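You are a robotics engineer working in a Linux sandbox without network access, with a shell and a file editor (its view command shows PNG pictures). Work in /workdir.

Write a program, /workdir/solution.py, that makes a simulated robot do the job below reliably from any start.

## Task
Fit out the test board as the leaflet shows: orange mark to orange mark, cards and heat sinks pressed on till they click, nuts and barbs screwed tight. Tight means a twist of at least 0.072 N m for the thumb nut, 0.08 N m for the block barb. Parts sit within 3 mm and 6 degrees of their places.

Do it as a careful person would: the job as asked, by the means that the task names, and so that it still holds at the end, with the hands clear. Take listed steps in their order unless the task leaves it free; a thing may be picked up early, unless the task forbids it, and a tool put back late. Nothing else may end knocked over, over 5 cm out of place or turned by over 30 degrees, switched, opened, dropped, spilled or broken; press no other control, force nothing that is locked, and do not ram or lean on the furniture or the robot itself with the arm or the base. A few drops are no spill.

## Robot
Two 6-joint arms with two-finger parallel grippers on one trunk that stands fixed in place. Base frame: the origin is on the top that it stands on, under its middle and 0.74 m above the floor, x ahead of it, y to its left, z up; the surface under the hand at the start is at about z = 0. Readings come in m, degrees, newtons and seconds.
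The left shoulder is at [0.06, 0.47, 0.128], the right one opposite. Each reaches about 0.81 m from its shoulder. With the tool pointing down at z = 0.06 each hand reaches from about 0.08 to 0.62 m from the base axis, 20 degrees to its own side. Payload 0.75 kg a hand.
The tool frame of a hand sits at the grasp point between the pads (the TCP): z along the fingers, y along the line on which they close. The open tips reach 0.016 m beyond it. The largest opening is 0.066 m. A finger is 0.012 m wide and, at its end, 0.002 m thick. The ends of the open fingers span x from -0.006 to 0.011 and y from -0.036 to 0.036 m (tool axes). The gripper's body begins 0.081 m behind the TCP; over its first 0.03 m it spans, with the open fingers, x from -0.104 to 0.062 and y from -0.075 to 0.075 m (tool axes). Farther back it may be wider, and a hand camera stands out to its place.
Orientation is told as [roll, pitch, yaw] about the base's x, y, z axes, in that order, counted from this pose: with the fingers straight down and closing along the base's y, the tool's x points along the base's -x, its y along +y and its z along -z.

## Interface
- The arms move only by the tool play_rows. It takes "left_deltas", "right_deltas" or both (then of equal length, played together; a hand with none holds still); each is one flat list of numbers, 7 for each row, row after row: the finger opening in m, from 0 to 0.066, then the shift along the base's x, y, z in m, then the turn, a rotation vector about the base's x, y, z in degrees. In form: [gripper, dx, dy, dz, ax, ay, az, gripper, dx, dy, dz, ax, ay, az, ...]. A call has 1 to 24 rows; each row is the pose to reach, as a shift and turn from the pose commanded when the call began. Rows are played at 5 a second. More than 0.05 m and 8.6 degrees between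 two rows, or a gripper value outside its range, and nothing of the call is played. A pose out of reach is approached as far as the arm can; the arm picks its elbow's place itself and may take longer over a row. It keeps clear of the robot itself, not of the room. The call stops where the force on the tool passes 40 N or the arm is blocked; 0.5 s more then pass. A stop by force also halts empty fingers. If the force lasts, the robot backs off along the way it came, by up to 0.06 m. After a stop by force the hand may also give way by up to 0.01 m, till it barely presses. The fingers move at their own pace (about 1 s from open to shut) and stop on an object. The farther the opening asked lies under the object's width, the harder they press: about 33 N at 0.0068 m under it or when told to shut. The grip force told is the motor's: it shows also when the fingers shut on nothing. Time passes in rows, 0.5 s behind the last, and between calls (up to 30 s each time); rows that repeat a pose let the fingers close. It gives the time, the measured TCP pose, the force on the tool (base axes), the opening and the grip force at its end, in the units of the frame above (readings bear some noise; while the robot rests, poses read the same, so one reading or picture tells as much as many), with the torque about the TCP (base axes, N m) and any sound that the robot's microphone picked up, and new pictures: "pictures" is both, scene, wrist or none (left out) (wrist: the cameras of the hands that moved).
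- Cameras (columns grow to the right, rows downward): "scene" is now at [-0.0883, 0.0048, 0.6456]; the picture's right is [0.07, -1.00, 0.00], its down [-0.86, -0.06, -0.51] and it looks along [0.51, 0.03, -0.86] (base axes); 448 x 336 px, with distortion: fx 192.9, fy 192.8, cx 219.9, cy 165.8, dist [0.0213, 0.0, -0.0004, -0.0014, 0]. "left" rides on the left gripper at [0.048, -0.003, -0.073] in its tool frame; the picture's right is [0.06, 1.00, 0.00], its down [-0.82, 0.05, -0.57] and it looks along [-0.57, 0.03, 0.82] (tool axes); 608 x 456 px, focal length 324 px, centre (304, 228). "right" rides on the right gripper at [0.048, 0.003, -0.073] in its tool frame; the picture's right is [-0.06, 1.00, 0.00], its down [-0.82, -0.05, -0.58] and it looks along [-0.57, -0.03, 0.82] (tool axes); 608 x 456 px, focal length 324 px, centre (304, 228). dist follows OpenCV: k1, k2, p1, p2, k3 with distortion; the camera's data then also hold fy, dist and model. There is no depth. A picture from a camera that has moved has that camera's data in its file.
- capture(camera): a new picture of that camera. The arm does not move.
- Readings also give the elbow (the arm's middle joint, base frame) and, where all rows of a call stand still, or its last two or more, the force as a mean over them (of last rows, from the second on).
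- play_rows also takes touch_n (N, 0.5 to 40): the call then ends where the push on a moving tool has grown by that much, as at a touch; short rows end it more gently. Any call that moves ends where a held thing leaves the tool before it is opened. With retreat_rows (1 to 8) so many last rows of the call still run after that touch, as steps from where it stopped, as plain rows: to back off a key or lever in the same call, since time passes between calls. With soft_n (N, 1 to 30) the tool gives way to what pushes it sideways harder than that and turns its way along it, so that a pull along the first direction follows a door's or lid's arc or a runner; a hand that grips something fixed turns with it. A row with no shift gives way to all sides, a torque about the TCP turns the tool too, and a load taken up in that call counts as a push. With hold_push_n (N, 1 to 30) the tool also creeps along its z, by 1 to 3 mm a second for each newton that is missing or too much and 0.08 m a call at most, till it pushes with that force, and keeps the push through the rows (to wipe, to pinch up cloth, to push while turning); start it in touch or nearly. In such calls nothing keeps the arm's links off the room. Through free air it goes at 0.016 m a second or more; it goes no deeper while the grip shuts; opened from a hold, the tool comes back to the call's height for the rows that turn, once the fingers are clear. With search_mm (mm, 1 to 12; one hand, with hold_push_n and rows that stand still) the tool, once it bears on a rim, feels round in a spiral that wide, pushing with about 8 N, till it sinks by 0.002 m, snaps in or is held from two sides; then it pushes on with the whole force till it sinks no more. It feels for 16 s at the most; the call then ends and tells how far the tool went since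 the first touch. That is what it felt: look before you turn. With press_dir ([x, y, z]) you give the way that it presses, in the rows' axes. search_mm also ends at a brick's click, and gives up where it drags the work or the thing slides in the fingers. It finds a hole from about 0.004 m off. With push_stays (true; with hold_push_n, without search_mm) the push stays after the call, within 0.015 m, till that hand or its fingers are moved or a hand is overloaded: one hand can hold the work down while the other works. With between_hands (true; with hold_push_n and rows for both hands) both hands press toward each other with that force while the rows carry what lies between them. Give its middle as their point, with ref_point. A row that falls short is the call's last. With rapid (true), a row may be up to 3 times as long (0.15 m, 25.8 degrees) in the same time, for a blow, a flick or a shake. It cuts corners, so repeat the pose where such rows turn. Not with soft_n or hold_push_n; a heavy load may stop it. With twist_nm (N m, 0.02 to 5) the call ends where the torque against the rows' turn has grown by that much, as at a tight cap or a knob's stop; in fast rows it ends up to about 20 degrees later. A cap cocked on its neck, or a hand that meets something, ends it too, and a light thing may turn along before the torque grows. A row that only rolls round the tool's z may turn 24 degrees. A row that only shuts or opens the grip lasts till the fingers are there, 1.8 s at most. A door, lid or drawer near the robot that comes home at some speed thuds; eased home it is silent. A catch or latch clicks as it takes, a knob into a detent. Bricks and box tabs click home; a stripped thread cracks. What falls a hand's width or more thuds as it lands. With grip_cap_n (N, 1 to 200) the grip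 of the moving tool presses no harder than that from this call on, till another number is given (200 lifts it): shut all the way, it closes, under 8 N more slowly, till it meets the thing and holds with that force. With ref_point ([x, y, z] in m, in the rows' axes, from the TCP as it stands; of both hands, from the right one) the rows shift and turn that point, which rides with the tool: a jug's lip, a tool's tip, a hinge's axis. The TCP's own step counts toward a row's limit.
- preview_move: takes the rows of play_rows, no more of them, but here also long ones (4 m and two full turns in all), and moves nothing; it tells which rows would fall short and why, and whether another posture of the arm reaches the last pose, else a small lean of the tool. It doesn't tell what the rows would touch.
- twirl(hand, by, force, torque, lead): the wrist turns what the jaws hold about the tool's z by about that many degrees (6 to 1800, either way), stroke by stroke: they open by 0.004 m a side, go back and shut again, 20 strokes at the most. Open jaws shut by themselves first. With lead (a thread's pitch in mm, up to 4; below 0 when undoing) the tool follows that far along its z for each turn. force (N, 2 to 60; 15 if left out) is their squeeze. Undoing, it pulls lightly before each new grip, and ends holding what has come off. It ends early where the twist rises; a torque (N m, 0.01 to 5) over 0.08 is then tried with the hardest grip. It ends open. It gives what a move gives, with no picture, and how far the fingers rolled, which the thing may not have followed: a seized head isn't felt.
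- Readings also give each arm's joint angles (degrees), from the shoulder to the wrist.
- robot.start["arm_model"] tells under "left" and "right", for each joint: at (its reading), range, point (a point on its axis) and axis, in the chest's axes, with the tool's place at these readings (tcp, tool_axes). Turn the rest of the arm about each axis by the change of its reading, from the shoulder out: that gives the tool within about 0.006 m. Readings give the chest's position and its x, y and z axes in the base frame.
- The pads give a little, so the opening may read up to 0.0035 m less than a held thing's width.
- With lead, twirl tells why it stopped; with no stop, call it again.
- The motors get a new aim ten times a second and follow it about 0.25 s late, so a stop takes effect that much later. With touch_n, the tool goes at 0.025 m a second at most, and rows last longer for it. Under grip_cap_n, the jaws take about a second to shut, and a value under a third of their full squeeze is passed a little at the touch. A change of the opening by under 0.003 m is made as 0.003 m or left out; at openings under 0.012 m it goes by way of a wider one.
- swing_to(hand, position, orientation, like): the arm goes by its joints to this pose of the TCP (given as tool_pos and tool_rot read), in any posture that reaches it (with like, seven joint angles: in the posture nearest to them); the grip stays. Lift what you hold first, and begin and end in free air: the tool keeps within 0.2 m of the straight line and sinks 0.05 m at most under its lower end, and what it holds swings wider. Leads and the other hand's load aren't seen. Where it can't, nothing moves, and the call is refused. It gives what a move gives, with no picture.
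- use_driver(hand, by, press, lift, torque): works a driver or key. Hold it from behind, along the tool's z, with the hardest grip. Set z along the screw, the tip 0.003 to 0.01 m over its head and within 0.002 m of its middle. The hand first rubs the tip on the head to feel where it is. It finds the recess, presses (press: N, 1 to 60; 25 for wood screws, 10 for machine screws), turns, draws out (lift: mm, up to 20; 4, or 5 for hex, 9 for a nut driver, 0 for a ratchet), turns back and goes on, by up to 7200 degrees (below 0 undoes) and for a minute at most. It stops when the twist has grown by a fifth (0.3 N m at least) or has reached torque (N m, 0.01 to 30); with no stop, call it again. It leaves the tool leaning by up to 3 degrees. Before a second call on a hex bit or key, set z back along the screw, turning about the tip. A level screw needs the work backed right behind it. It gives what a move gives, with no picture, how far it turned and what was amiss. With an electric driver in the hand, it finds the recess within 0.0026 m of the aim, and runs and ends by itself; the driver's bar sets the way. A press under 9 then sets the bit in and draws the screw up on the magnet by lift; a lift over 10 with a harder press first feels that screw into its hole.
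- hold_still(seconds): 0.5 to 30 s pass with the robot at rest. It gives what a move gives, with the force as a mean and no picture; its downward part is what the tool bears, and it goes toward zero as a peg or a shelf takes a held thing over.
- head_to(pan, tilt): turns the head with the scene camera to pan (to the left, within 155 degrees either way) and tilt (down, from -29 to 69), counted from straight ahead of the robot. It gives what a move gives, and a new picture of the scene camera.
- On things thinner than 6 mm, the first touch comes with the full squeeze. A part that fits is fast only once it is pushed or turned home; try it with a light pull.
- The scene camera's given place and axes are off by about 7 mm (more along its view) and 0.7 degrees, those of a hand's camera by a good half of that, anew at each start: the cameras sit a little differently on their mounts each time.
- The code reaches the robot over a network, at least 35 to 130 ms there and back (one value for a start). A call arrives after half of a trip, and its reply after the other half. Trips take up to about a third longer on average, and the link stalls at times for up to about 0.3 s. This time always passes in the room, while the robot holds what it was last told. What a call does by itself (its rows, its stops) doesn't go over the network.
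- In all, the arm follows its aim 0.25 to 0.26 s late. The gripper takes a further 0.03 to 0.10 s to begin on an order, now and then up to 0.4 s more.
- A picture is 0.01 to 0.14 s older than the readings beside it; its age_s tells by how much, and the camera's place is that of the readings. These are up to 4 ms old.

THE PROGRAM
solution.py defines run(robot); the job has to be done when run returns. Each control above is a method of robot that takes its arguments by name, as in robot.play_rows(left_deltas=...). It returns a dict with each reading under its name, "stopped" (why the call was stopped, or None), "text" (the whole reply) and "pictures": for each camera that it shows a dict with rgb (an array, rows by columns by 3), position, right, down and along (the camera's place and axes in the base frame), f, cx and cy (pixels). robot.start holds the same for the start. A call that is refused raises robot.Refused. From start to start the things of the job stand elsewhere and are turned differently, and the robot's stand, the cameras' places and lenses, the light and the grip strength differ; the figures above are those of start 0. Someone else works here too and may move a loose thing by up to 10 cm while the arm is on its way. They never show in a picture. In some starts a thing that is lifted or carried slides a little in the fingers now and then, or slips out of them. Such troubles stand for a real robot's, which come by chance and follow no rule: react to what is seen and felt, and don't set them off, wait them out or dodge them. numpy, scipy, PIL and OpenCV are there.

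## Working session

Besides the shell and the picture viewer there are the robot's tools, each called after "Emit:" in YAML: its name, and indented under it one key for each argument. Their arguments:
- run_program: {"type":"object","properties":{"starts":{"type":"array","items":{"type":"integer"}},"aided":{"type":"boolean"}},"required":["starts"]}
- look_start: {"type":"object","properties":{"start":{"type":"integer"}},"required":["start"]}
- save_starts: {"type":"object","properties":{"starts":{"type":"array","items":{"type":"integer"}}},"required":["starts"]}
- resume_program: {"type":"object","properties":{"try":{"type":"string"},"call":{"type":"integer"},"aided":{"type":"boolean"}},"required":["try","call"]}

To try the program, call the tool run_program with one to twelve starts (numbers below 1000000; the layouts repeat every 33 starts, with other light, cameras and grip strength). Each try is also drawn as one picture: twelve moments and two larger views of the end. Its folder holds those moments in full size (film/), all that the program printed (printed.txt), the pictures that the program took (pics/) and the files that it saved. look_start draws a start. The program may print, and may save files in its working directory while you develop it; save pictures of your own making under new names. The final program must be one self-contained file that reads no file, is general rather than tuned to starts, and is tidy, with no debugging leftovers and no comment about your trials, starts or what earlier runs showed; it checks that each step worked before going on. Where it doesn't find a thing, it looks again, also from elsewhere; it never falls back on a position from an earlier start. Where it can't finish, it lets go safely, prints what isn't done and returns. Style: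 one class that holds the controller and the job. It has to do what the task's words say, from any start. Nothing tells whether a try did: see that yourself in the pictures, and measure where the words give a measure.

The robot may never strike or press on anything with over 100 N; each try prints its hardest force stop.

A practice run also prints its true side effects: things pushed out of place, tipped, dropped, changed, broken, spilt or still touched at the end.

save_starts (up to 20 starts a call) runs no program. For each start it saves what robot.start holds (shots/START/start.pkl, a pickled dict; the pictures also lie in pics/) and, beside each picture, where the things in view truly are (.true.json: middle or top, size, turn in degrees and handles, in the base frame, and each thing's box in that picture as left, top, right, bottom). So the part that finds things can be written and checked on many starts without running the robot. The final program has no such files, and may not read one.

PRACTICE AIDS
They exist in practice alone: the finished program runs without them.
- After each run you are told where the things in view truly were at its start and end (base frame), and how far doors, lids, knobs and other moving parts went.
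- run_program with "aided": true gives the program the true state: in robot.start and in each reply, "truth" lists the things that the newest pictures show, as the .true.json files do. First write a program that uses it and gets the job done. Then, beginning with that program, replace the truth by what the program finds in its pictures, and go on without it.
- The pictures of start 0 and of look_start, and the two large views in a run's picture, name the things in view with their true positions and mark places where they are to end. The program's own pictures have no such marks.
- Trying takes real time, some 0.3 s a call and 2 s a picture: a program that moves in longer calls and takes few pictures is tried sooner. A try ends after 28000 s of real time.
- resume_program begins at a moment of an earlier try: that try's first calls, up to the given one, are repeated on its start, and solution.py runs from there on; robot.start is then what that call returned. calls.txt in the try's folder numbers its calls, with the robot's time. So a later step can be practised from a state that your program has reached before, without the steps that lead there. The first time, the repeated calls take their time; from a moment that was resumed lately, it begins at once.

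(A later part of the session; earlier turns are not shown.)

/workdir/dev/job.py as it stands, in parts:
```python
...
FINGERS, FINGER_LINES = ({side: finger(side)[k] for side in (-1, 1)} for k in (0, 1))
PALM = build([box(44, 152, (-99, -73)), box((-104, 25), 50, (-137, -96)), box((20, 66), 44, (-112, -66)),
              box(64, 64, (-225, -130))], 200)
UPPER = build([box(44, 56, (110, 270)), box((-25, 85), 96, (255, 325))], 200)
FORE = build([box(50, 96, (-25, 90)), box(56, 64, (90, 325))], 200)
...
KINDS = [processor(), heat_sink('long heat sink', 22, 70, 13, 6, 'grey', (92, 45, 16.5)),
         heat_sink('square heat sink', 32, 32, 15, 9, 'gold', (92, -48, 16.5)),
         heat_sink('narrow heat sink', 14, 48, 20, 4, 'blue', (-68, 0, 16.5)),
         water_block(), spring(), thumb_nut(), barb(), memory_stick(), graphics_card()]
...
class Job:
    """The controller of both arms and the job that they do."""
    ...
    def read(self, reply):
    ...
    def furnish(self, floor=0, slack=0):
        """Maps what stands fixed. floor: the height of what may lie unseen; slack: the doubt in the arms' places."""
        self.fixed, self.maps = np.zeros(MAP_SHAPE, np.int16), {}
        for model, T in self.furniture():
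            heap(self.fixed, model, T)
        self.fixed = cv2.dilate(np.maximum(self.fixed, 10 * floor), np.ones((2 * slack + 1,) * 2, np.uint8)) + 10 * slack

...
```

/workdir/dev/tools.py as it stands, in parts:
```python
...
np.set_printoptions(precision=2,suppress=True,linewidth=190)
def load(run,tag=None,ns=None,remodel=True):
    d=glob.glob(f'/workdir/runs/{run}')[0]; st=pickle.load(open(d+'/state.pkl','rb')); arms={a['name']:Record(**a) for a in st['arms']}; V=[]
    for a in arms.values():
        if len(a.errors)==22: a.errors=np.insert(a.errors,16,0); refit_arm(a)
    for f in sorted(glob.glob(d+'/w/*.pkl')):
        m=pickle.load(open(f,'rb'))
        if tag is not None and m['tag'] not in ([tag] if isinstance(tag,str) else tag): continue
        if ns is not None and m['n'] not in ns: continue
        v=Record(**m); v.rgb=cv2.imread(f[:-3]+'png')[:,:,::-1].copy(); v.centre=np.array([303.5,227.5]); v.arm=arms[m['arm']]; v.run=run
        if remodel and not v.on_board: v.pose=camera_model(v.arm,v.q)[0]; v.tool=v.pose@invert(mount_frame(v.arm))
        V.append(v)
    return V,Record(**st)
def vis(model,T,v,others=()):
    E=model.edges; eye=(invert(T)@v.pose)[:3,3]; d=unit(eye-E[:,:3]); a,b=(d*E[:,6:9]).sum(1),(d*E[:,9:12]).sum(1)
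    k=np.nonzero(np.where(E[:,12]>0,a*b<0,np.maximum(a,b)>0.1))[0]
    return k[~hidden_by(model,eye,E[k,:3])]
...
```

```bash
cd /workdir && cat src/60_robot.py
```

```text
# ------------------------------------------------------------------------------------ the job

class Setback(Exception):
    """A step did not work out; the text says how."""


class Job:
    """The controller of both arms and the job that they do."""

    def __init__(self, robot):
        self.robot, self.reply = robot, robot.start
        self.random = np.random.default_rng(0)
        self.arms = [Record(name=name, shoulder=frame(place), errors=np.zeros(23), doubt=np.diag(ARM_SPREAD ** 2),
                            sightings=[], lag=np.zeros(6), opening=66.0, load=None, stray=np.zeros(6))
                     for name, place in SHOULDERS.items()]
        self.base, self.parts, self.leaflet = np.eye(4), [], None
        self.fixed, self.maps = None, {}
        self.read(robot.start)

    # -------------------------------------------------------------------------- readings and rows

    def call(self, control, **arguments):
        self.reply = getattr(self.robot, control)(**arguments)
        self.read(self.reply)
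        return self.reply

    def read(self, reply):
        for arm in self.arms:
            if f'{arm.name}_tool_pos' in reply:
                axes = Rotation.from_euler('xyz', reply[f'{arm.name}_tool_rot'], degrees=True).as_matrix()
                place = 1000 * np.array(reply[f'{arm.name}_tool_pos']) - SHOULDERS[arm.name]
                arm.q = inverse(frame(place, axes) @ DOWN)
                arm.width = 1000 * reply[f'{arm.name}_grip_width']
                arm.squeeze = reply[f'{arm.name}_gripper_force']
                arm.force = np.array(reply[f'{arm.name}_force'])

    def tool(self, arm):
        return true_tool(arm, arm.q)

    def play(self, arm, rows, opening=None, **options):
        """Plays rows of joint readings to reach. Each joint is led by the dead band of its friction."""
        arm.opening = arm.opening if opening is None else float(np.clip(opening, 0, 66))
        start, lag, anchor, aims = arm.q, arm.lag, arm.q, []
        led = np.zeros(6, bool)
        for q in rows:
            moving = np.abs(q - anchor) > 0.04 * DEG
            lag, anchor = np.where(moving, np.sign(q - anchor) * DEAD_BAND, lag), np.where(moving, q, anchor)
            led |= moving
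            aims.append(q + lag)
        steps = gap(forward(np.array(aims)), forward(start + arm.lag))
        deltas = np.c_[np.full(len(aims), arm.opening / 1000), steps[:, :3] / 1000, steps[:, 3:] / DEG]
        reply = self.call('play_rows', **{f'{arm.name}_deltas': deltas.ravel().tolist()}, pictures='none', **options)
        short = bool(reply['stopped']) or 'out of reach' in reply['text']
        arm.lag = np.where(led, lag, np.clip(lag + start - arm.q, -DEAD_BAND, DEAD_BAND))
        if short or 'hold_push_n' in options:
            arm.lag = np.zeros(6)
        return not short

    def follow(self, arm, way, speed=60.0, opening=None, rest=0, **options):
        """Moves along a way of joint readings at up to speed mm a row, easing off at its end."""
        way = np.vstack([arm.q, way])
        tools = forward(way)
        steps = gap(tools[1:], tools[:-1])
        cost = np.maximum(length(steps[:, :3]) / speed, length(steps[:, 3:]) / (min(speed / 3.5, 19) * DEG))
        clock = np.r_[0, np.cumsum(cost + 1e-9)]
        times = np.linspace(0, clock[-1], int(np.ceil(clock[-1] + 0.3)) + 1)[1:]
        if clock[-1] * speed > 40:
            times = np.r_[times[:-1] * (1 - 0.2 / len(times)), clock[-1] - 0.2 * times[0], clock[-1]]
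        rows = np.stack([np.interp(np.r_[times, [clock[-1]] * rest], clock, joint) for joint in way.T], -1)
        if speed > 20:
            options['rapid'] = True
        return all(self.play(arm, part, opening, **options) for part in np.array_split(rows, -(-len(rows) // 24)))

    def straight_way(self, arm, start, goal):
        step = gap(goal, start)
        count = int(max(length(step[:3]) / 6, length(step[3:]) / (4 * DEG))) + 2
        return joints_for(arm, nudged(start, np.linspace(0, 1, count)[1:, None] * step))

    def arc_way(self, start, goal):
        a, b = to_cylinder(start), to_cylinder(goal)
        count = int(np.max(np.abs(b - a) / (1.5 * DEG, 12, 12, 4 * DEG, 4 * DEG, 6 * DEG))) + 2
        return from_cylinder(np.linspace(a, b, count)[1:])

    def slide(self, arm, goal, speed=20.0, **options):
        """Takes the tool straight to the goal."""
        return self.follow(arm, self.straight_way(arm, self.tool(arm), goal), speed, **options)

    def set_fingers(self, arm, opening, **options):
        return self.play(arm, [arm.q], opening, **options)

    # -------------------------------------------------------------------------- room to move

    def furnish(self, floor=0, slack=0):
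        """Maps what stands fixed. floor: the height of what may lie unseen; slack: the doubt in the arms' places."""
        self.fixed, self.maps = np.zeros(MAP_SHAPE, np.int16), {}
        for model, T in self.furniture():
            heap(self.fixed, model, T)
        self.fixed = cv2.dilate(np.maximum(self.fixed, 10 * floor), np.ones((2 * slack + 1,) * 2, np.uint8)) + 10 * slack

    def furniture(self):
        return [(BOARD, UPRIGHT), (STORES, UPRIGHT), (ROOM, UPRIGHT), (MAST, self.base),
                *[(ARM_FOOT, arm.shoulder) for arm in self.arms],
                (LEAFLET_ROOM, UPRIGHT) if self.leaflet is None else (LEAFLET, self.leaflet)]

    def resting(self, ignored=None):
        return [(part.kind.model, part.pose) for part in self.parts
                if part is not ignored and all(part is not arm.load for arm in self.arms)]

    def heights(self, ignored=None):
        """The height maps, one for each margin, of all that stands fixed and of the parts at rest."""
        bodies = self.resting(ignored)
        key = b''.join(T.tobytes() for _, T in bodies)
        if key not in self.maps:
            heights = self.fixed.copy()
            for model, T in bodies:
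                heap(heights, model, T)
            self.maps = dict([*self.maps.items()][-1:] + [(key, with_margins(heights))])
        return self.maps[key]

    def other(self, arm):
        return self.arms[arm is self.arms[0]]

    def bodies(self, arm, q=None, opening=None):
        upper, fore, tool = true_links(arm, arm.q if q is None else q)
        return hand_bodies(tool, arm.width if opening is None else opening) + [(FORE, fore), (UPPER, upper)]

    def is_free(self, arm, q, level=0, opening=None, ignored=None, alone=False):
        """Whether the arm is in range and clear at each row of q, by the margin of that level at least.

        From level 1 on, what the hand holds counts too. alone: as if the other arm were not there."""
        free = within_range(arm, q)
        points, least = hand_points(arm.width if opening is None else opening)
        if arm.load is not None and arm.load is not ignored:
            held = carry(arm.grip, arm.load.kind.outline)
            points, least = np.vstack([points, held]), np.r_[least, np.full(len(held), -1)]
        maps, count, other = self.heights(ignored), len(points), self.other(arm)
        neighbours = self.bodies(other)
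        if other.load is not None and other.load is not ignored:
            neighbours.append((other.load.kind.model, self.tool(other) @ other.grip))
        for rows in np.array_split(np.flatnonzero(free), free.sum() // 600 + 1):
            upper, fore, tool = np.float32(true_links(arm, q[rows]))
            wanted = np.broadcast_to(level, len(q))[rows, None]
            places = np.hstack([carry(T, np.float32(own))
                                for T, own in ((tool, points), (fore, FORE_POINTS), (upper, UPPER_POINTS))])
            levels = np.hstack([np.maximum(wanted, least), np.tile(np.clip(wanted, 2, 3), places.shape[1] - count)])
            hit = 10 * places[..., 2] < maps.take(levels * maps[0].size + cell_of(places))
            hit[:, :count] &= (wanted > 0) | (least >= 0)
            hit[:, :count] |= ((places[:, :count, :2] - np.float32(arm.shoulder[:2, 3])) ** 2).sum(-1) < 80 ** 2
            clear = ~hit.any(1)
            if not alone:
                clear[clear] = ~touching(places[clear], np.take(MARGINS, np.maximum(levels[clear], 2)), neighbours).any(1)
            free[rows] = clear
        return free

    def route(self, arm, goal, tries=120):
        """A clear way of joint readings to the goal, or None. The margins grow with the distance from its ends."""
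        ends = np.array([to_cylinder(arm.q), to_cylinder(goal)])
        tools = true_tool(arm, np.array([arm.q, goal]))
        for k in range(tries):
            size = min(k / 40, 1) * self.random.uniform(0.3, 1)
            bends = ends + size * (self.random.normal(size=(2, 6)) * (0.25, 70, 50, 0.2, 0.2, 0.5) + (0, -30, 170, 0, 0, 0))
            bends[:, 3:5] += size * self.random.random() * ((0, np.pi) - ends[:, 3:5])
            bends[:, 1] = np.minimum(bends[:, 1], np.sqrt(np.maximum(600 ** 2 - bends[:, 2] ** 2, 0)))
            stops = [arm.q, *(from_cylinder(bends) if k else []), goal]
            way = np.vstack([self.arc_way(a, b) for a, b in zip(stops, stops[1:])])
            marks = carry(true_tool(arm, way), HAND_MARKS)[:, None] - carry(tools, HAND_MARKS)
            away = length(marks).mean(-1)
            level = np.minimum(np.digitize(away.min(1), (12, 28, 55, 100)), 4 - 3 * k // tries)
            excused = (away[:, 0] < 8) | ((away[:, 0] < 40) & ~within_range(arm, way) & within_range(arm, way, -3 * DEG))
            if (self.is_free(arm, way, level) | excused).all():
                return way
        return None

    def travel(self, arm, goal, **options):
        """Goes to the joint readings by a clear way; the other arm makes room if it has to."""
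        way = self.route(arm, goal)
        if way is None and self.other(arm).load is None and self.park(self.other(arm)):
            way = self.route(arm, goal)
        if way is None:
            raise Setback(f'no clear way for the {arm.name} arm')
        if not self.follow(arm, way, 50 if arm.load is None else 36, **options) and self.reply['stopped']:
            raise Setback(self.reply['stopped'])

    def parking(self, arm, outward):
        side = 1 if arm.name == 'left' else -1
        return from_cylinder(np.array([side * outward * DEG, 230, 300, 0, np.pi, 0]))

    def park(self, arm):
        """Takes the arm out of the other's way. Tells whether it moved."""
        places = np.array([self.parking(arm, outward) for outward in (25, 15, 5, -5)])
        for goal in places[self.is_free(arm, places, 3)][:1]:
            way = self.route(arm, goal) if np.abs(goal - arm.q).max() > 5 * DEG else None
            if way is not None:
                return self.follow(arm, way, 50)
        return False

    # -------------------------------------------------------------------------- pictures and calibration

    def shoot(self, camera):
        picture = self.call('capture', camera=camera)['pictures'][camera]
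        pose = facing(picture['along'], picture['down'], 1000 * np.array(picture['position']))
        return Record(rgb=np.ascontiguousarray(picture['rgb'], np.uint8), pose=pose, f=picture['f'],
                      centre=np.array([picture['cx'], picture['cy']]) - 0.5)

    def look(self, arm):
        """A picture of the hand's camera. Where it shows the board, the arm's model learns from it."""
        view = self.shoot(arm.name)
        view.arm, view.width, view.cover = arm, arm.width, self.bodies(self.other(arm))
        view.q = inverse(frame(-np.array(SHOULDERS[arm.name])) @ view.pose @ invert(MOUNTS[arm.name]))
        view.pose, slope = camera_model(arm, view.q)
        spread = np.sqrt(np.diag(slope @ arm.doubt @ slope.T))
        slack = float(np.clip(np.ceil(3 * (length(spread[:2]) + 250 * length(spread[3:]))), 7, 60))
        pixels, depth = project(view, np.c_[PADS, np.full(len(PADS), BOARD_TOP)])
        seen = ((pixels > 0) & (pixels < view.rgb.shape[1::-1])).all(1) & (depth > 0) & (depth < 380)
        view.fix = locate_by_pads(view, slack) if seen.sum() > 25 else None
        if view.fix:
            arm.sightings.append((view.q, view.fix[0], np.linalg.inv(view.fix[1] + doubt_of(0.15, 0.03))))
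            refit_arm(arm)
        return self.place_view(view)

    def place_view(self, view):
        """Sets where a picture was taken, by the arm's model and by the pads that it shows."""
        view.pose = camera_model(view.arm, view.q)[0]
        if view.fix:
            own, model = np.linalg.inv(view.fix[1]), np.linalg.inv(doubt_of(0.3, 0.06))
            view.pose = nudged(view.pose, np.linalg.solve(own + model, own @ gap(view.fix[0], view.pose)))
        view.tool = view.pose @ invert(mount_frame(view.arm))
        view.blockers = hand_bodies(view.tool, view.width)[:2] + self.bodies(view.arm, view.q)[3:] + view.cover
        return view

    def set_base(self, base):
        for arm in self.arms:
            shoulder = base @ frame(SHOULDERS[arm.name])
            if arm.sightings:
                arm.errors[10:13] -= gap(shoulder, arm.shoulder)[:3]
            arm.shoulder = shoulder
        self.base = base

    def find_board(self):
        """Sets the world frame roughly, by the green board in the scene camera's picture."""
        for arm in self.arms:
            self.follow(arm, self.arc_way(arm.q, self.parking(arm, 0)), 50)
        for pan in (0, 20, -20):
            self.call('head_to', pan=pan, tilt=58)
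            view = self.shoot('scene')
            top = from_above(view, view.rgb, (50, -350), (110, 190), 4, BOARD_TOP)
            green = cv2.morphologyEx(is_green(top).astype(np.uint8), cv2.MORPH_OPEN, np.ones((2, 2)))
            green = cv2.morphologyEx(green, cv2.MORPH_CLOSE, np.ones((7, 7)))
            share = cv2.blur(green.astype(np.float32), (61, 57), borderType=cv2.BORDER_CONSTANT)
            if share.max() > 0.35:
                middle = np.argwhere(share > 0.97 * share.max()).mean(0) * 4 + (50, -350)
                return self.set_base(frame((32 - middle[0], -middle[1], 0)))
        raise Setback('the board is not in sight')

    def camera_at(self, arm, spots, slant, distances, count, row=110):
        """Joint readings of random views that show the spots above the fingers, from up to that slant."""
        draw = self.random.uniform
        sight = unit(np.c_[draw(-slant, slant, (count, 2)), -np.ones(count)])
        eyes = facing(sight, about(Z, draw(-np.pi, np.pi, count))[:, :3, 1], spots - draw(*distances, (count, 1)) * sight)
        mount = mount_frame(arm)
        return joints_for(arm, eyes @ invert(facing(mount[:3, :3] @ (0, row - 228, 324), Y, mount[:3, 3])))

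    def visit(self, arm, q):
        """The picture from there, or None if no way leads there."""
        try:
            self.travel(arm, q, rest=1)
        except Setback:
            return None
        return self.look(arm)

    def calibrate(self, arm):
        """Looks at the board from the places that tell most about the arm's errors. Gives the pictures."""
        spots = np.c_[self.random.uniform((-30, -80), (80, 80), (2500, 2)), np.full(2500, BOARD_TOP)]
        q = self.camera_at(arm, spots, 0.9, (215, 310), 2500, 120)
        q = q[within_range(arm, q, 4 * DEG) & self.is_free(arm, q, 2)][:150]
        slopes = np.array([camera_model(arm, row)[1] for row in q]) / np.r_[[0.3] * 3, [0.06 * DEG] * 3][:, None]
        views = []
        while len(arm.sightings) < 8:
            if len(views) > 20 or not len(q):
                raise Setback(f'the {arm.name} camera cannot make out the board')
            gain = np.linalg.slogdet(np.eye(6) + slopes @ arm.doubt @ slopes.transpose(0, 2, 1))[1]
            best = np.argmax(gain - 0.5 * np.abs(q - arm.q).max(1))
            views.append(self.visit(arm, q[best]))
            q, slopes = np.delete(q, best, 0), np.delete(slopes, best, 0)
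        self.set_base(frame(arm.errors[10:13] * (1, 1, 0)) @ self.base)
        self.park(arm)
        self.find_fingers(arm)
        return [view for view in views if view]

    def find_fingers(self, arm):
        """Learns where the camera sits on the hand, from the fingers' outlines at three openings."""
        mount, sights = mount_frame(arm), []
        for opening in (20, 42, 66):
            self.follow(arm, [arm.q], opening=opening, rest=3)
            view = self.shoot(arm.name)
            view.pose = mount
            sights += [(build(placed(frame(side * arm.width / 2 * Y), FINGER_LINES[side].pieces)), view, ())
                       for side in (-1, 1)]
        fits = [fit_edges(sights, frame(dz * Z), doubt_of((0.6, 0.6, 3), (0.2, 0.2, 1)), UPRIGHT, (6, 3, 2))
                for dz in (-4, 0, 4)]
        tool, doubt, share = max(fits, key=lambda fit: fit[2])
        lever = np.eye(6)
        lever[:3, 3:] = np.cross(np.eye(3), mount[:3, 3]).T
        if share > 0.25:
            weight = np.linalg.inv(lever @ (doubt + doubt_of(0.25, 0.25)) @ lever.T)
            arm.sightings.append((None, invert(tool) @ mount, weight))
            refit_arm(arm)
        return tool, share

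    def shown(self, view, spots, heights):
        """Which spots on the table a picture shows from near enough and past all that stands in the way."""
        rays = view.pose[:3, 3] - spots
        seen = (length(rays) < 430) & (rays[:, 2] > 0.62 * length(rays)) & (project(view, spots)[1] > 0)
        pixels = np.clip(project(view, spots)[0], 0, np.array(view.open.shape[::-1]) - 1).astype(int)
        seen &= view.open[pixels[:, 1], pixels[:, 0]]
        line = spots[seen] + rays[seen] * np.array([0.03, 0.06, 0.12, 0.2, 0.35, 0.6])[:, None, None]
        seen[seen] = (line[..., 2] > height_at(heights, line)).all(0)
        return seen

    def survey(self, views, spots, times):
        """Adds pictures till the spots have been seen that many times, as far as the arms get to see them."""
        heights = np.zeros(MAP_SHAPE, np.int16)
        for model, T in self.furniture()[:-1]:
            heap(heights, model, T)
        spots = np.c_[spots, height_at(heights, spots) + 6]
        spots = spots[spots[:, 2] < 12]

        def tally(view):
            view.open = ~outline_mask(view, view.blockers, 10)
            view.open[:10] = view.open[380:] = view.open[:, :10] = view.open[:, -10:] = False
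            return self.shown(view, spots, heights)

        counts = sum(map(tally, views), np.zeros(len(spots)))
        for arm in sorted(self.arms, key=lambda arm: not views or views[-1].arm is not arm):
            q = self.camera_at(arm, self.random.choice(spots, 2500), 0.45, (270, 330), 2500, 100)
            q = q[within_range(arm, q, 2 * DEG) & self.is_free(arm, q, 3, alone=True)][:300]
            mount = mount_frame(arm)
            blank = Record(rgb=np.zeros((456, 608)), f=324.0, centre=np.array([304, 228]), pose=mount,
                           blockers=hand_bodies(UPRIGHT, 66)[:2])
            tally(blank)
            sights = np.array([self.shown(Record(**{**vars(blank), 'pose': pose}), spots, heights)
                               for pose in true_tool(arm, q) @ mount]).reshape(len(q), len(spots))
            own = length(spots - arm.shoulder[:3, 3]) < length(spots - self.other(arm).shoulder[:3, 3]) + 60
            while len(q):
                gains = sights @ (np.maximum(times - counts, 0) ** 2 * own) / times
                best = np.argmax(gains * (1 - 0.08 * np.abs(q - arm.q).max(1)))
                if gains[best] < 0.006 * len(spots) + 1:
                    break
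                view, sights[best] = self.visit(arm, q[best]), False
                if view:
                    views.append(view)
                    counts += tally(view)
            self.park(arm)
        return spots, counts
```

Emit:
run_program:
  starts: [3,4,5,13,16,20,26,30]
  aided: true

```text
start 3: the program ran to its end; ended at 142 s after 96 calls; force stops 0; side effects: none; picture: runs/013_start3/film.png
truly, at the start (base frame, m): processor middle [0.237, -0.187, 0.011], turned 2.0 degrees; water block middle [0.48, -0.287, 0.014], turned 85.0 degrees; mounting spring middle [0.368, -0.2, 0.009], turned -132.0 degrees; mounting spring middle [0.339, -0.122, 0.006], turned 175.0 degrees; narrow heat sink middle [0.078, 0.125, 0.007], turned -176.0 degrees; long heat sink middle [0.037, 0.264, 0.007], turned -130.0 degrees; square heat sink middle [0.478, 0.309, 0.008], turned -157.0 degrees; thumb nut middle [0.091, -0.067, 0.008], turned -62.0 degrees; thumb nut middle [0.422, -0.183, 0.008], turned -101.0 degrees; thumb nut middle [0.141, -0.336, 0.008], turned -36.0 degrees; thumb nut middle [0.038, -0.172, 0.008], turned 0.0 degrees; block barb middle [0.041, -0.126, 0.01], turned -163.0 degrees; block barb middle [0.065, 0.07, 0.01], turned -92.0 degrees; memory stick middle [0.245, 0.308, 0.022], turned -90.0 degrees; memory stick middle [0.245, 0.276, 0.022], turned -90.0 degrees; memory stick middle [0.245, 0.244, 0.022], turned 90.0 degrees
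truly, at the end (base frame, m): processor middle [0.237, -0.187, 0.011], turned 2.0 degrees; water block middle [0.48, -0.287, 0.014], turned 85.0 degrees; mounting spring middle [0.368, -0.2, 0.009], turned -132.0 degrees; mounting spring middle [0.023, -0.089, 0.009], turned -72.0 degrees; mounting spring middle [0.112, -0.281, 0.009], turned 175.0 degrees; narrow heat sink middle [0.078, 0.125, 0.007], turned -176.0 degrees; long heat sink middle [0.037, 0.264, 0.007], turned -130.0 degrees; square heat sink middle [0.478, 0.309, 0.008], turned -157.0 degrees; thumb nut middle [0.091, -0.067, 0.008], turned -62.0 degrees; thumb nut middle [0.141, -0.336, 0.008], turned -36.0 degrees; thumb nut middle [0.038, -0.172, 0.008], turned 0.0 degrees; block barb middle [0.041, -0.126, 0.01], turned -163.0 degrees; block barb middle [0.065, 0.07, 0.01], turned -92.0 degrees; memory stick middle [0.245, 0.308, 0.022], turned -90.0 degrees; memory stick middle [0.245, 0.276, 0.022], turned -90.0 degrees; memory stick middle [0.245, 0.244, 0.022], turned 90.0 degrees

start 4: the program ran to its end; ended at 143 s after 98 calls; force stops 0; side effects: none; picture: runs/013_start4/film.png
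truly, at the start (base frame, m): processor middle [0.281, -0.18, 0.014], turned -18.0 degrees; water block middle [0.457, -0.202, 0.014], turned 100.0 degrees; narrow heat sink middle [0.245, 0.508, 0.007], turned 52.0 degrees; long heat sink middle [0.348, 0.469, 0.007], turned 133.0 degrees; square heat sink middle [0.105, 0.261, 0.008], turned -66.0 degrees; thumb nut middle [0.163, -0.104, 0.008], turned -95.0 degrees; thumb nut middle [0.144, 0.03, 0.008], turned -61.0 degrees; thumb nut middle [0.485, -0.065, 0.008], turned 0.0 degrees; block barb middle [0.425, -0.132, 0.01], turned -129.0 degrees; block barb middle [0.267, -0.312, 0.014], turned 149.0 degrees; memory stick middle [0.295, 0.308, 0.022], turned -90.0 degrees; memory stick middle [0.295, 0.276, 0.022], turned -90.0 degrees; memory stick middle [0.295, 0.244, 0.022], turned 90.0 degrees; memory stick middle [0.295, 0.212, 0.022], turned -90.0 degrees; graphics card middle [0.427, 0.285, 0.036], turned -90.0 degrees; leaflet middle [0.62, 0.091, 0.133], turned -92.0 degrees
truly, at the end (base frame, m): processor middle [0.281, -0.18, 0.014], turned -18.0 degrees; water block middle [0.457, -0.202, 0.014], turned 100.0 degrees; narrow heat sink middle [0.245, 0.508, 0.007], turned 52.0 degrees; long heat sink middle [0.348, 0.469, 0.007], turned 133.0 degrees; square heat sink middle [0.105, 0.261, 0.008], turned -66.0 degrees; thumb nut middle [0.166, 0.102, 0.008], turned 94.0 degrees; block barb middle [0.425, -0.132, 0.01], turned -129.0 degrees; block barb middle [0.267, -0.312, 0.014], turned 149.0 degrees; memory stick middle [0.295, 0.308, 0.022], turned -90.0 degrees; memory stick middle [0.295, 0.276, 0.022], turned -90.0 degrees; memory stick middle [0.295, 0.244, 0.022], turned 90.0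 degrees; memory stick middle [0.295, 0.212, 0.022], turned -90.0 degrees; graphics card middle [0.427, 0.285, 0.036], turned -90.0 degrees; gold bent tube middle [0.323, -0.541, 0.041], turned -27.0 degrees; green bent tube middle [0.331, -0.493, 0.04], turned -18.0 degrees; blue bent tube middle [0.33, -0.59, 0.029], turned -90.0 degrees

start 5: the program ran to its end; ended at 138 s after 92 calls; force stops 0; side effects: none; picture: runs/013_start5/film.png
truly, at the start (base frame, m): processor middle [0.303, -0.239, 0.01], turned -19.0 degrees; water block middle [0.531, -0.348, 0.014], turned 150.0 degrees; mounting spring middle [0.303, -0.372, 0.013], turned -177.0 degrees; mounting spring middle [0.164, -0.292, 0.009], turned -139.0 degrees; narrow heat sink middle [0.084, 0.248, 0.007], turned -48.0 degrees; long heat sink middle [0.075, 0.126, 0.007], turned -60.0 degrees; square heat sink middle [0.51, 0.285, 0.008], turned -3.0 degrees; thumb nut middle [0.474, 0.138, 0.008], turned 17.0 degrees; thumb nut middle [0.354, -0.236, 0.012], turned 1.0 degrees; thumb nut middle [0.17, -0.215, 0.008], turned 121.0 degrees; thumb nut middle [0.076, -0.296, 0.008], turned 57.0 degrees; block barb middle [0.451, -0.235, 0.01], turned 4.0 degrees; block barb middle [0.116, -0.191, 0.01], turned 78.0 degrees; memory stick middle [0.295, 0.258, 0.022], turned -90.0 degrees; memory stick middle [0.295, 0.226, 0.022], turned -90.0 degrees; memory stick middle [0.295, 0.194, 0.022], turned 90.0 degrees
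truly, at the end (base frame, m): processor middle [0.303, -0.239, 0.01], turned -19.0 degrees; water block middle [0.531, -0.348, 0.014], turned 150.0 degrees; mounting spring middle [0.303, -0.372, 0.013], turned -177.0 degrees; mounting spring middle [0.164, -0.292, 0.009], turned -139.0 degrees; mounting spring middle [0.194, -0.042, 0.009], turned -61.0 degrees; mounting spring middle [0.146, -0.076, 0.009], turned 60.0 degrees; narrow heat sink middle [0.084, 0.248, 0.007], turned -48.0 degrees; long heat sink middle [0.075, 0.126, 0.007], turned -60.0 degrees; square heat sink middle [0.51, 0.285, 0.008], turned -3.0 degrees; thumb nut middle [0.474, 0.138, 0.008], turned 17.0 degrees; thumb nut middle [0.354, -0.236, 0.012], turned 1.0 degrees; thumb nut middle [0.17, -0.215, 0.008], turned 121.0 degrees; thumb nut middle [0.076, -0.296, 0.008], turned 57.0 degrees; block barb middle [0.451, -0.235, 0.01], turned 4.0 degrees; block barb middle [0.116, -0.191, 0.01], turned 78.0 degrees; memory stick middle [0.295, 0.258, 0.022], turned -90.0 degrees

start 13: the program ran to its end; ended at 143 s after 102 calls; force stops 0; side effects: none; picture: runs/013_start13/film.png
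truly, at the start (base frame, m): processor middle [0.242, -0.232, 0.012], turned 15.0 degrees; water block middle [0.433, -0.231, 0.014], turned -82.0 degrees; mounting spring middle [0.108, -0.083, 0.009], turned 137.0 degrees; mounting spring middle [0.109, -0.038, 0.009], turned 141.0 degrees; mounting spring middle [0.159, -0.286, 0.009], turned -53.0 degrees; mounting spring middle [0.331, -0.137, 0.009], turned 112.0 degrees; narrow heat sink middle [0.303, 0.423, 0.007], turned -81.0 degrees; long heat sink middle [0.491, 0.154, 0.007], turned -94.0 degrees; square heat sink middle [0.028, 0.234, 0.008], turned -46.0 degrees; thumb nut middle [0.474, -0.137, 0.008], turned 153.0 degrees; thumb nut middle [0.388, -0.13, 0.008], turned 63.0 degrees; thumb nut middle [0.324, -0.188, 0.012], turned 77.0 degrees; thumb nut middle [0.179, 0.022, 0.008], turned 58.0 degrees; block barb middle [0.147, -0.05, 0.01], turned -70.0 degrees; block barb middle [0.491, -0.077, 0.01], turned 152.0 degrees; memory stick middle [0.295, 0.308, 0.022], turned -90.0 degrees
truly, at the end (base frame, m): processor middle [0.242, -0.232, 0.012], turned 15.0 degrees; water block middle [0.433, -0.231, 0.014], turned -82.0 degrees; mounting spring middle [0.159, -0.286, 0.009], turned -53.0 degrees; narrow heat sink middle [0.303, 0.423, 0.007], turned -81.0 degrees; long heat sink middle [0.491, 0.154, 0.007], turned -94.0 degrees; square heat sink middle [0.028, 0.234, 0.008], turned -46.0 degrees; thumb nut middle [0.388, -0.13, 0.008], turned 63.0 degrees; thumb nut middle [0.324, -0.188, 0.012], turned 77.0 degrees; thumb nut middle [0.179, 0.022, 0.008], turned 58.0 degrees; block barb middle [0.147, -0.05, 0.01], turned -70.0 degrees; block barb middle [0.491, -0.077, 0.01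], turned 152.0 degrees; memory stick middle [0.295, 0.308, 0.022], turned -90.0 degrees; memory stick middle [0.295, 0.276, 0.022], turned -90.0 degrees; memory stick middle [0.295, 0.244, 0.022], turned 90.0 degrees; memory stick middle [0.295, 0.212, 0.022], turned -90.0 degrees; graphics card middle [0.179, 0.118, 0.01], turned 79.0 degrees

start 16: the program ran to its end; ended at 144 s after 99 calls; force stops 0; side effects: none; picture: runs/013_start16/film.png
truly, at the start (base frame, m): processor middle [0.307, -0.233, 0.006], turned -16.0 degrees; water block middle [0.467, -0.262, 0.014], turned -177.0 degrees; mounting spring middle [0.092, -0.197, 0.009], turned 29.0 degrees; mounting spring middle [0.305, -0.338, 0.006], turned 174.0 degrees; mounting spring middle [0.443, -0.138, 0.009], turned -92.0 degrees; mounting spring middle [0.48, -0.167, 0.009], turned 144.0 degrees; narrow heat sink middle [0.263, 0.418, 0.007], turned 165.0 degrees; long heat sink middle [0.477, 0.443, 0.007], turned -100.0 degrees; square heat sink middle [0.082, 0.202, 0.008], turned 1.0 degrees; thumb nut middle [0.062, -0.156, 0.008], turned 154.0 degrees; thumb nut middle [0.121, 0.017, 0.008], turned -120.0 degrees; thumb nut middle [0.126, -0.053, 0.008], turned -153.0 degrees; thumb nut middle [0.142, -0.298, 0.008], turned -99.0 degrees; block barb middle [0.398, -0.169, 0.01], turned -13.0 degrees; block barb middle [0.355, -0.317, 0.014], turned -171.0 degrees; memory stick middle [0.295, 0.308, 0.022], turned -90.0 degrees
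truly, at the end (base frame, m): processor middle [0.307, -0.233, 0.006], turned -16.0 degrees; water block middle [0.467, -0.262, 0.014], turned -177.0 degrees; mounting spring middle [0.092, -0.197, 0.009], turned 29.0 degrees; narrow heat sink middle [0.263, 0.418, 0.007], turned 165.0 degrees; long heat sink middle [0.477, 0.443, 0.007], turned -100.0 degrees; square heat sink middle [0.082, 0.202, 0.008], turned 1.0 degrees; thumb nut middle [0.062, -0.156, 0.008], turned 154.0 degrees; thumb nut middle [0.121, 0.017, 0.008], turned -120.0 degrees; thumb nut middle [0.126, -0.053, 0.008], turned -153.0 degrees; thumb nut middle [0.142, -0.298, 0.008], turned -99.0 degrees; block barb middle [0.398, -0.169, 0.01], turned -13.0 degrees; block barb middle [0.355, -0.317, 0.014], turned -171.0 degrees; memory stick middle [0.295, 0.308, 0.022], turned -90.0 degrees; memory stick middle [0.295, 0.276, 0.022], turned -90.0 degrees; memory stick middle [0.295, 0.244, 0.022], turned 90.0 degrees; memory stick middle [0.295, 0.212, 0.022], turned -90.0 degrees

start 20: the program ran to its end; ended at 149 s after 98 calls; force stops 0; side effects: none; picture: runs/013_start20/film.png
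truly, at the start (base frame, m): processor middle [0.244, -0.208, 0.013], turned 3.0 degrees; water block middle [0.495, -0.258, 0.014], turned -91.0 degrees; mounting spring middle [0.078, 0.034, 0.009], turned 64.0 degrees; mounting spring middle [0.292, -0.222, 0.013], turned -61.0 degrees; mounting spring middle [0.164, -0.286, 0.009], turned -177.0 degrees; mounting spring middle [0.454, -0.142, 0.009], turned 28.0 degrees; narrow heat sink middle [0.221, 0.44, 0.007], turned 67.0 degrees; long heat sink middle [0.096, 0.309, 0.007], turned 11.0 degrees; square heat sink middle [0.313, 0.433, 0.008], turned 51.0 degrees; thumb nut middle [0.166, -0.009, 0.008], turned -46.0 degrees; thumb nut middle [0.082, -0.163, 0.008], turned 91.0 degrees; thumb nut middle [0.317, -0.137, 0.008], turned 93.0 degrees; thumb nut middle [0.201, -0.138, 0.008], turned 78.0 degrees; block barb middle [0.086, -0.071, 0.01], turned 167.0 degrees; block barb middle [0.404, -0.17, 0.01], turned 64.0 degrees; memory stick middle [0.295, 0.308, 0.022], turned -90.0 degrees
truly, at the end (base frame, m): processor middle [0.244, -0.208, 0.013], turned 3.0 degrees; water block middle [0.495, -0.258, 0.014], turned -91.0 degrees; mounting spring middle [0.078, 0.034, 0.009], turned 64.0 degrees; mounting spring middle [0.292, -0.222, 0.013], turned -61.0 degrees; mounting spring middle [0.164, -0.286, 0.009], turned -177.0 degrees; narrow heat sink middle [0.221, 0.44, 0.007], turned 67.0 degrees; long heat sink middle [0.096, 0.309, 0.007], turned 11.0 degrees; square heat sink middle [0.313, 0.433, 0.008], turned 51.0 degrees; thumb nut middle [0.166, -0.009, 0.008], turned -46.0 degrees; thumb nut middle [0.082, -0.163, 0.008], turned 91.0 degrees; thumb nut middle [0.317, -0.137,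 0.008], turned 93.0 degrees; thumb nut middle [0.201, -0.138, 0.008], turned 78.0 degrees; block barb middle [0.086, -0.071, 0.01], turned 167.0 degrees; block barb middle [0.404, -0.17, 0.01], turned 64.0 degrees; memory stick middle [0.295, 0.308, 0.022], turned -90.0 degrees; memory stick middle [0.295, 0.276, 0.022], turned -90.0 degrees

start 26: the program ran to its end; ended at 87 s after 73 calls; force stops 0; side effects: none; picture: runs/013_start26/film.png
truly, at the start (base frame, m): processor middle [0.241, 0.005, 0.016], turned -4.0 degrees; water block middle [0.452, -0.041, 0.014], turned -88.0 degrees; narrow heat sink middle [0.587, 0.491, 0.007], turned 58.0 degrees; long heat sink middle [0.394, 0.656, 0.007], turned 109.0 degrees; square heat sink middle [0.131, 0.596, 0.008], turned 148.0 degrees; thumb nut middle [0.446, 0.044, 0.008], turned 155.0 degrees; thumb nut middle [0.199, -0.054, 0.008], turned -94.0 degrees; thumb nut middle [0.162, 0.205, 0.008], turned 125.0 degrees; thumb nut middle [0.193, 0.11, 0.008], turned -94.0 degrees; block barb middle [0.356, 0.083, 0.013], turned -93.0 degrees; block barb middle [0.151, -0.05, 0.01], turned 162.0 degrees; memory stick middle [0.295, 0.508, 0.022], turned -90.0 degrees; memory stick middle [0.295, 0.476, 0.022], turned -90.0 degrees; memory stick middle [0.295, 0.444, 0.022], turned 90.0 degrees; memory stick middle [0.295, 0.412, 0.022], turned -90.0 degrees; graphics card middle [0.427, 0.485, 0.036], turned -90.0 degrees
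truly, at the end (base frame, m): processor middle [0.241, 0.005, 0.016], turned -4.0 degrees; water block middle [0.452, -0.041, 0.014], turned -88.0 degrees; mounting spring middle [0.253, 0.353, 0.014], turned -121.0 degrees; narrow heat sink middle [0.587, 0.491, 0.007], turned 58.0 degrees; long heat sink middle [0.394, 0.656, 0.007], turned 109.0 degrees; square heat sink middle [0.131, 0.596, 0.008], turned 148.0 degrees; thumb nut middle [0.446, 0.044, 0.008], turned 155.0 degrees; thumb nut middle [0.199, -0.054, 0.008], turned -94.0 degrees; thumb nut middle [0.162, 0.205, 0.008], turned 125.0 degrees; thumb nut middle [0.193, 0.11, 0.008], turned -94.0 degrees; block barb middle [0.356, 0.083, 0.013], turned -93.0 degrees; block barb middle [0.151, -0.05, 0.01], turned 162.0 degrees; memory stick middle [0.295, 0.508, 0.022], turned -90.0 degrees; memory stick middle [0.295, 0.476, 0.022], turned -90.0 degrees; memory stick middle [0.295, 0.444, 0.022], turned 90.0 degrees; memory stick middle [0.295, 0.412, 0.022], turned -90.0 degrees

start 30: the program ran to its end; ended at 138 s after 106 calls; force stops 0; side effects: none; picture: runs/013_start30/film.png
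truly, at the start (base frame, m): processor middle [0.193, -0.233, 0.016], turned 0.0 degrees; water block middle [0.392, -0.206, 0.014], turned 167.0 degrees; mounting spring middle [0.348, -0.296, 0.009], turned 65.0 degrees; narrow heat sink middle [0.226, 0.344, 0.007], turned 162.0 degrees; long heat sink middle [0.429, 0.41, 0.007], turned -147.0 degrees; square heat sink middle [0.485, 0.276, 0.008], turned -68.0 degrees; thumb nut middle [0.117, 0.065, 0.008], turned -154.0 degrees; thumb nut middle [0.087, -0.205, 0.008], turned 62.0 degrees; thumb nut middle [0.138, -0.377, 0.008], turned -110.0 degrees; thumb nut middle [0.152, -0.164, 0.008], turned -74.0 degrees; block barb middle [0.111, -0.293, 0.01], turned 156.0 degrees; block barb middle [0.012, -0.29, 0.01], turned 112.0 degrees; memory stick middle [0.245, 0.258, 0.022], turned -90.0 degrees; memory stick middle [0.245, 0.226, 0.022], turned -90.0 degrees; memory stick middle [0.245, 0.194, 0.022], turned 90.0 degrees; memory stick middle [0.245, 0.162, 0.022], turned -90.0 degrees
truly, at the end (base frame, m): processor middle [0.193, -0.233, 0.016], turned 0.0 degrees; water block middle [0.392, -0.206, 0.014], turned 167.0 degrees; mounting spring middle [0.348, -0.296, 0.009], turned 65.0 degrees; narrow heat sink middle [0.226, 0.344, 0.007], turned 162.0 degrees; long heat sink middle [0.429, 0.41, 0.007], turned -147.0 degrees; square heat sink middle [0.485, 0.276, 0.008], turned -68.0 degrees; thumb nut middle [0.117, 0.065, 0.008], turned -154.0 degrees; thumb nut middle [0.087, -0.205, 0.008], turned 62.0 degrees; thumb nut middle [0.138, -0.377, 0.008], turned -110.0 degrees; thumb nut middle [0.152, -0.164, 0.008], turned -74.0 degrees; block barb middle [0.111, -0.293, 0.01], turned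 156.0 degrees; block barb middle [0.012, -0.29, 0.01], turned 112.0 degrees; memory stick middle [0.245, 0.258, 0.022], turned -90.0 degrees; memory stick middle [0.245, 0.226, 0.022], turned -90.0 degrees; memory stick middle [0.245, 0.194, 0.022], turned 90.0 degrees; memory stick middle [0.245, 0.162, 0.022], turned -90.0 degrees
```

```bash
cd /workdir && rm -f dev/F*.pkl && python3 - <<'E'
import re
s=open('dev/tools.py').read()
a=s.index('def load('); b=s.index('def vis(')
new='''MODELS=dict(F1=FINGERS[1],F0=FINGERS[-1],PALM=PALM,FORE=FORE,UPPER=UPPER,**{k.name:k.model for k in KINDS}); KIND={k.name:k for k in KINDS}
def load(run,tag=None,ns=None,state='state.pkl'):
    d=glob.glob(f'/workdir/runs/{run}')[0]; st=pickle.load(open(d+'/'+state,'rb')); arms={a['name']:Record(**a) for a in st['arms']}; V=[]
    for f in sorted(glob.glob(d+'/w/*.pkl'),key=lambda f:int(os.path.basename(f)[:-4])):
        if ns is not None and int(os.path.basename(f)[:-4]) not in ns: continue
        m=pickle.load(open(f,'rb'))
        if tag is not None and m['tag'] not in ([tag] if isinstance(tag,str) else tag): continue
        v=Record(**m); v.rgb=cv2.imread(f[:-3]+'png')[:,:,::-1].copy(); v.centre=np.array([303.5,227.5]); v.arm=arms[m['arm']]; v.run=run
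        v.blockers=[(MODELS[n],T) for n,T in v.blockers]; v.cover=[(MODELS[n],T) for n,T in v.cover]
        V.append(v)
    st=Record(**st); st.arms=list(arms.values()); st.dir=d
    st.shift=np.r_[np.round((st.base[:2,3]-(-303,-25))/50)*50+(-303,-25),0]
    return V,st
def truth(st):
    return [(k[0],np.array(k[1:])+st.shift,t.get('yaw',t.get('turn')),t) for k,t in st.things.items()]
def dummy(st):
    j=Job.__new__(Job); j.random=np.random.default_rng(0); j.arms=st.arms; j.base=st.base; j.parts=[]; j.leaflet=st.leaflet; j.maps={}
    for a in j.arms: a.load=None
    j.furnish(); return j
'''
open('dev/tools.py','w').write(s[:a]+new+s[b:])
E
python3 - <<'E'
import sys; sys.path.insert(0,'/workdir/dev')
from tools import *
for r in sorted(glob.glob('/workdir/runs/01[23]_*')):
    V,st=load(os.path.basename(r)); T=truth(st)
    print(os.path.basename(r),len(V),st.base[:2,3],st.shift,len(T),[ (n,c.round(),y) for n,c,y,t in T if n=='leaflet'])
print(T[0]); print(sorted(set(n for n,*_ in T)))
E
```

```text
012_start0 37 [-303.91  -20.78] [-303.  -25.    0.] 20 []
012_start23 42 [-295.12 -227.36] [-303. -225.    0.] 25 [('leaflet', array([322.,  -6., 133.]), -91.0)]
012_start9 43 [-254.75   26.29] [-253.   25.    0.] 20 []
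013_start13 41 [-300.98  -21.05] [-303.  -25.    0.] 20 []
013_start16 39 [-302.75  -25.61] [-303.  -25.    0.] 19 []
013_start20 39 [-304.41  -26.78] [-303.  -25.    0.] 17 []
013_start26 31 [-309.45 -221.29] [-303. -225.    0.] 23 [('leaflet', array([322., -39., 133.]), -92.0)]
013_start3 38 [-250.23  -24.74] [-253.  -25.    0.] 20 []
013_start30 43 [-249.69   24.28] [-253.   25.    0.] 20 []
013_start4 39 [-308.09  -26.15] [-303.  -25.    0.] 25 [('leaflet', array([317.,  66., 133.]), -92.0)]
013_start5 36 [-297.04   30.31] [-303.   25.    0.] 19 []
('memory stick', array([ -8., 187.,  22.]), -90.0, {'name': 'memory stick', 'centre': [0.295, 0.162, 0.022], 'size': [0.007, 0.133, 0.036], 'yaw': -90.0, 'tilt': 0, 'foot_top_z': [0.004, 0.04]})
['block barb', 'long heat sink', 'memory stick', 'mounting spring', 'narrow heat sink', 'processor', 'square heat sink', 'thumb nut', 'water block']
```

```bash
cd /workdir && python3 - <<'E'
import sys; sys.path.insert(0,'/workdir/dev')
from tools import *
from collections import Counter
V,st=load('013_start30')
for v in V[::3]: print(v.n,v.tag,v.arm.name,len(v.truth),dict(Counter(t['name'][:8] for t in v.truth)))
for r in sorted(glob.glob('/workdir/runs/01[23]_*')):
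    V,st=load(os.path.basename(r),ns=[]); print(os.path.basename(r),dict(Counter(n[:9] for n,*_ in truth(st))))
P=pickle.load(open('dev/places.pkl','rb')); print(type(P),len(P), list(P.items())[0] if isinstance(P,dict) else P[0])
E
```

```text
6 cal right 16 {'processo': 1, 'water bl': 1, 'narrow h': 1, 'long hea': 1, 'square h': 1, 'thumb nu': 4, 'block ba': 2, 'memory s': 4, 'graphics': 1}
12 cal right 16 {'processo': 1, 'water bl': 1, 'mounting': 1, 'narrow h': 1, 'long hea': 1, 'square h': 1, 'thumb nu': 4, 'block ba': 2, 'memory s': 4}
18 cal right 16 {'processo': 1, 'water bl': 1, 'mounting': 3, 'narrow h': 1, 'long hea': 1, 'square h': 1, 'thumb nu': 4, 'block ba': 2, 'memory s': 2}
31 cal left 16 {'processo': 1, 'water bl': 1, 'mounting': 1, 'narrow h': 1, 'long hea': 1, 'square h': 1, 'thumb nu': 4, 'block ba': 2, 'memory s': 4}
37 cal left 16 {'processo': 1, 'water bl': 1, 'narrow h': 1, 'long hea': 1, 'square h': 1, 'thumb nu': 4, 'block ba': 2, 'memory s': 4, 'graphics': 1}
43 cal left 16 {'processo': 1, 'water bl': 1, 'mounting': 3, 'narrow h': 1, 'long hea': 1, 'square h': 1, 'thumb nu': 4, 'block ba': 2, 'memory s': 2}
49 cal left 16 {'processo': 1, 'water bl': 1, 'narrow h': 1, 'long hea': 1, 'square h': 1, 'thumb nu': 4, 'block ba': 2, 'memory s': 4, 'graphics': 1}
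62 survey left 16 {'processo': 1, 'water bl': 1, 'narrow h': 1, 'long hea': 1, 'square h': 1, 'thumb nu': 4, 'block ba': 2, 'memory s': 4, 'graphics': 1}
68 survey left 16 {'processo': 1, 'water bl': 1, 'narrow h': 1, 'long hea': 1, 'square h': 1, 'thumb nu': 4, 'block ba': 2, 'memory s': 4, 'graphics': 1}
74 survey left 16 {'processo': 1, 'water bl': 1, 'narrow h': 1, 'long hea': 1, 'square h': 1, 'thumb nu': 4, 'block ba': 2, 'memory s': 4, 'graphics': 1}
80 survey left 16 {'processo': 1, 'water bl': 1, 'narrow h': 1, 'long hea': 1, 'square h': 1, 'thumb nu': 4, 'block ba': 2, 'memory s': 4, 'graphics': 1}
86 survey left 16 {'processo': 1, 'water bl': 1, 'mounting': 1, 'narrow h': 1, 'long hea': 1, 'square h': 1, 'thumb nu': 4, 'block ba': 2, 'memory s': 4}
93 survey right 16 {'processo': 1, 'water bl': 1, 'mounting': 1, 'narrow h': 1, 'long hea': 1, 'square h': 1, 'thumb nu': 4, 'block ba': 2, 'memory s': 4}
99 survey right 16 {'processo': 1, 'water bl': 1, 'mounting': 1, 'narrow h': 1, 'long hea': 1, 'square h': 1, 'thumb nu': 4, 'block ba': 2, 'memory s': 4}
105 survey right 16 {'processo': 1, 'water bl': 1, 'mounting': 1, 'narrow h': 1, 'long hea': 1, 'square h': 1, 'thumb nu': 4, 'block ba': 2, 'memory s': 4}
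012_start0 {'mounting ': 4, 'processor': 1, 'water blo': 1, 'narrow he': 1, 'long heat': 1, 'square he': 1, 'thumb nut': 4, 'block bar': 2, 'memory st': 4, 'graphics ': 1}
012_start23 {'gold bent': 1, 'green ben': 1, 'thumb nut': 4, 'silver be': 1, 'mounting ': 4, 'leaflet': 1, 'processor': 1, 'water blo': 1, 'narrow he': 1, 'long heat': 1, 'square he': 1, 'block bar': 2, 'memory st': 4, 'graphics ': 1, 'blue bent': 1}
012_start9 {'memory st': 4, 'graphics ': 1, 'mounting ': 4, 'thumb nut': 4, 'processor': 1, 'water blo': 1, 'narrow he': 1, 'long heat': 1, 'square he': 1, 'block bar': 2}
013_start13 {'thumb nut': 4, 'mounting ': 4, 'processor': 1, 'water blo': 1, 'narrow he': 1, 'long heat': 1, 'square he': 1, 'block bar': 2, 'memory st': 4, 'graphics ': 1}
013_start16 {'mounting ': 4, 'processor': 1, 'water blo': 1, 'narrow he': 1, 'long heat': 1, 'square he': 1, 'thumb nut': 4, 'block bar': 2, 'memory st': 4}
013_start20 {'memory st': 2, 'processor': 1, 'water blo': 1, 'mounting ': 4, 'narrow he': 1, 'long heat': 1, 'square he': 1, 'thumb nut': 4, 'block bar': 2}
013_start26 {'mounting ': 4, 'blue bent': 1, 'leaflet': 1, 'graphics ': 1, 'silver be': 1, 'processor': 1, 'water blo': 1, 'narrow he': 1, 'long heat': 1, 'square he': 1, 'thumb nut': 4, 'block bar': 2, 'memory st': 4}
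013_start3 {'mounting ': 4, 'graphics ': 1, 'memory st': 4, 'processor': 1, 'water blo': 1, 'narrow he': 1, 'long heat': 1, 'square he': 1, 'thumb nut': 4, 'block bar': 2}
013_start30 {'graphics ': 1, 'mounting ': 4, 'processor': 1, 'water blo': 1, 'narrow he': 1, 'long heat': 1, 'square he': 1, 'thumb nut': 4, 'block bar': 2, 'memory st': 4}
013_start4 {'blue bent': 1, 'gold bent': 1, 'leaflet': 1, 'green ben': 1, 'graphics ': 1, 'silver be': 1, 'thumb nut': 4, 'mounting ': 4, 'processor': 1, 'water blo': 1, 'narrow he': 1, 'long heat': 1, 'square he': 1, 'block bar': 2, 'memory st': 4}
013_start5 {'memory st': 4, 'mounting ': 4, 'processor': 1, 'water blo': 1, 'narrow he': 1, 'long heat': 1, 'square he': 1, 'thumb nut': 4, 'block bar': 2}
<class 'dict'> 11 ('processor', [[np.float64(-61.0), np.float64(-209.0), np.float64(16.0), 0.0, 0, 0], [np.float64(-62.0), np.float64(-235.0), np.float64(12.0), 0.0, 16, 1], [np.float64(-29.99999999999997), np.float64(-249.0), np.float64(13.0), -5.0, 13, 2], [np.float64(-17.000000000000014), np.float64(-213.0), np.float64(11.0), 2.0, 11, 3], [np.float64(-22.999999999999964), np.float64(-206.0), np.float64(14.0), -18.0, 18, 4], [np.float64(-1.0000000000000009), np.float64(-215.0), np.float64(10.0), -19.0, 11, 5], [np.float64(-7.000000000000006), np.float64(-222.0), np.float64(10.0), 21.0, 13, 6], [np.float64(-20.99999999999999), np.float64(-230.99999999999997), np.float64(11.0), 3.0, 13, 7], [np.float64(-60.0), np.float64(-242.0), np.float64(15.0), 7.0, 4, 8], [np.float64(19.000000000000018), np.float64(-211.0), np.float64(11.0), 5.0, 12, 9], [np.float64(-62.0), np.float64(-201.0), np.float64(16.0), -1.0, 0, 10], [np.float64(-44.999999999999986), np.float64(-231.99999999999997), np.float64(13.0), 28.0, 18, 11], [np.float64(-61.0), np.float64(-250.0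), np.float64(10.0), 13.0, 11, 12], [np.float64(-62.0), np.float64(-258.0), np.float64(12.0), 15.0, 14, 13], [np.float64(18.000000000000014), np.float64(-200.99999999999997), np.float64(11.0), -6.0, 16, 14], [np.float64(-19.000000000000018), np.float64(-209.0), np.float64(11.0), 4.0, 13, 15], [np.float64(3.0000000000000027), np.float64(-259.0), np.float64(6.0), -16.0, 0, 16], [np.float64(-50.99999999999999), np.float64(-255.0), np.float64(11.0), -17.0, 12, 17], [np.float64(13.00000000000001), np.float64(-220.99999999999997), np.float64(10.0), -8.0, 12, 18], [np.float64(19.000000000000018), np.float64(-217.0), np.float64(12.0), -11.0, 14, 19], [np.float64(-60.0), np.float64(-234.0), np.float64(13.0), 3.0, 16, 20], [np.float64(16.000000000000014), np.float64(-231.99999999999997), np.float64(11.0), 6.0, 16, 21], [np.float64(-48.999999999999986), np.float64(-254.0), np.float64(11.0), -14.0, 11, 22], [np.float64(-15.000000000000014), np.float64(-257.0), np.float64(10.0), -2.0, 11, 23], [np.float64(11.00000000000001), np.float64(-213.00000000000003), np.float64(10.0), -18.0, 10, 24], [np.float64(-61.0), np.float64(-209.00000000000003), np.float64(16.0), 0.0, 0, 25], [np.float64(-63.0), np.float64(-221.0), np.float64(16.0), -4.0, 0, 26], [np.float64(-22.999999999999993), np.float64(-232.0), np.float64(11.0), 5.0, 16, 27], [np.float64(-62.0), np.float64(-247.00000000000003), np.float64(10.0), -8.0, 10, 28], [np.float64(-1.0000000000000009), np.float64(-243.0), np.float64(10.0), -5.0, 13, 29], [np.float64(-61.0), np.float64(-209.00000000000003), np.float64(16.0), 0.0, 0, 30], [np.float64(-10.000000000000009), np.float64(-205.00000000000003), np.float64(12.0), -5.0, 15, 31], [np.float64(-61.0), np.float64(-209.0), np.float64(16.0), 0.0, 0, 32]])
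```

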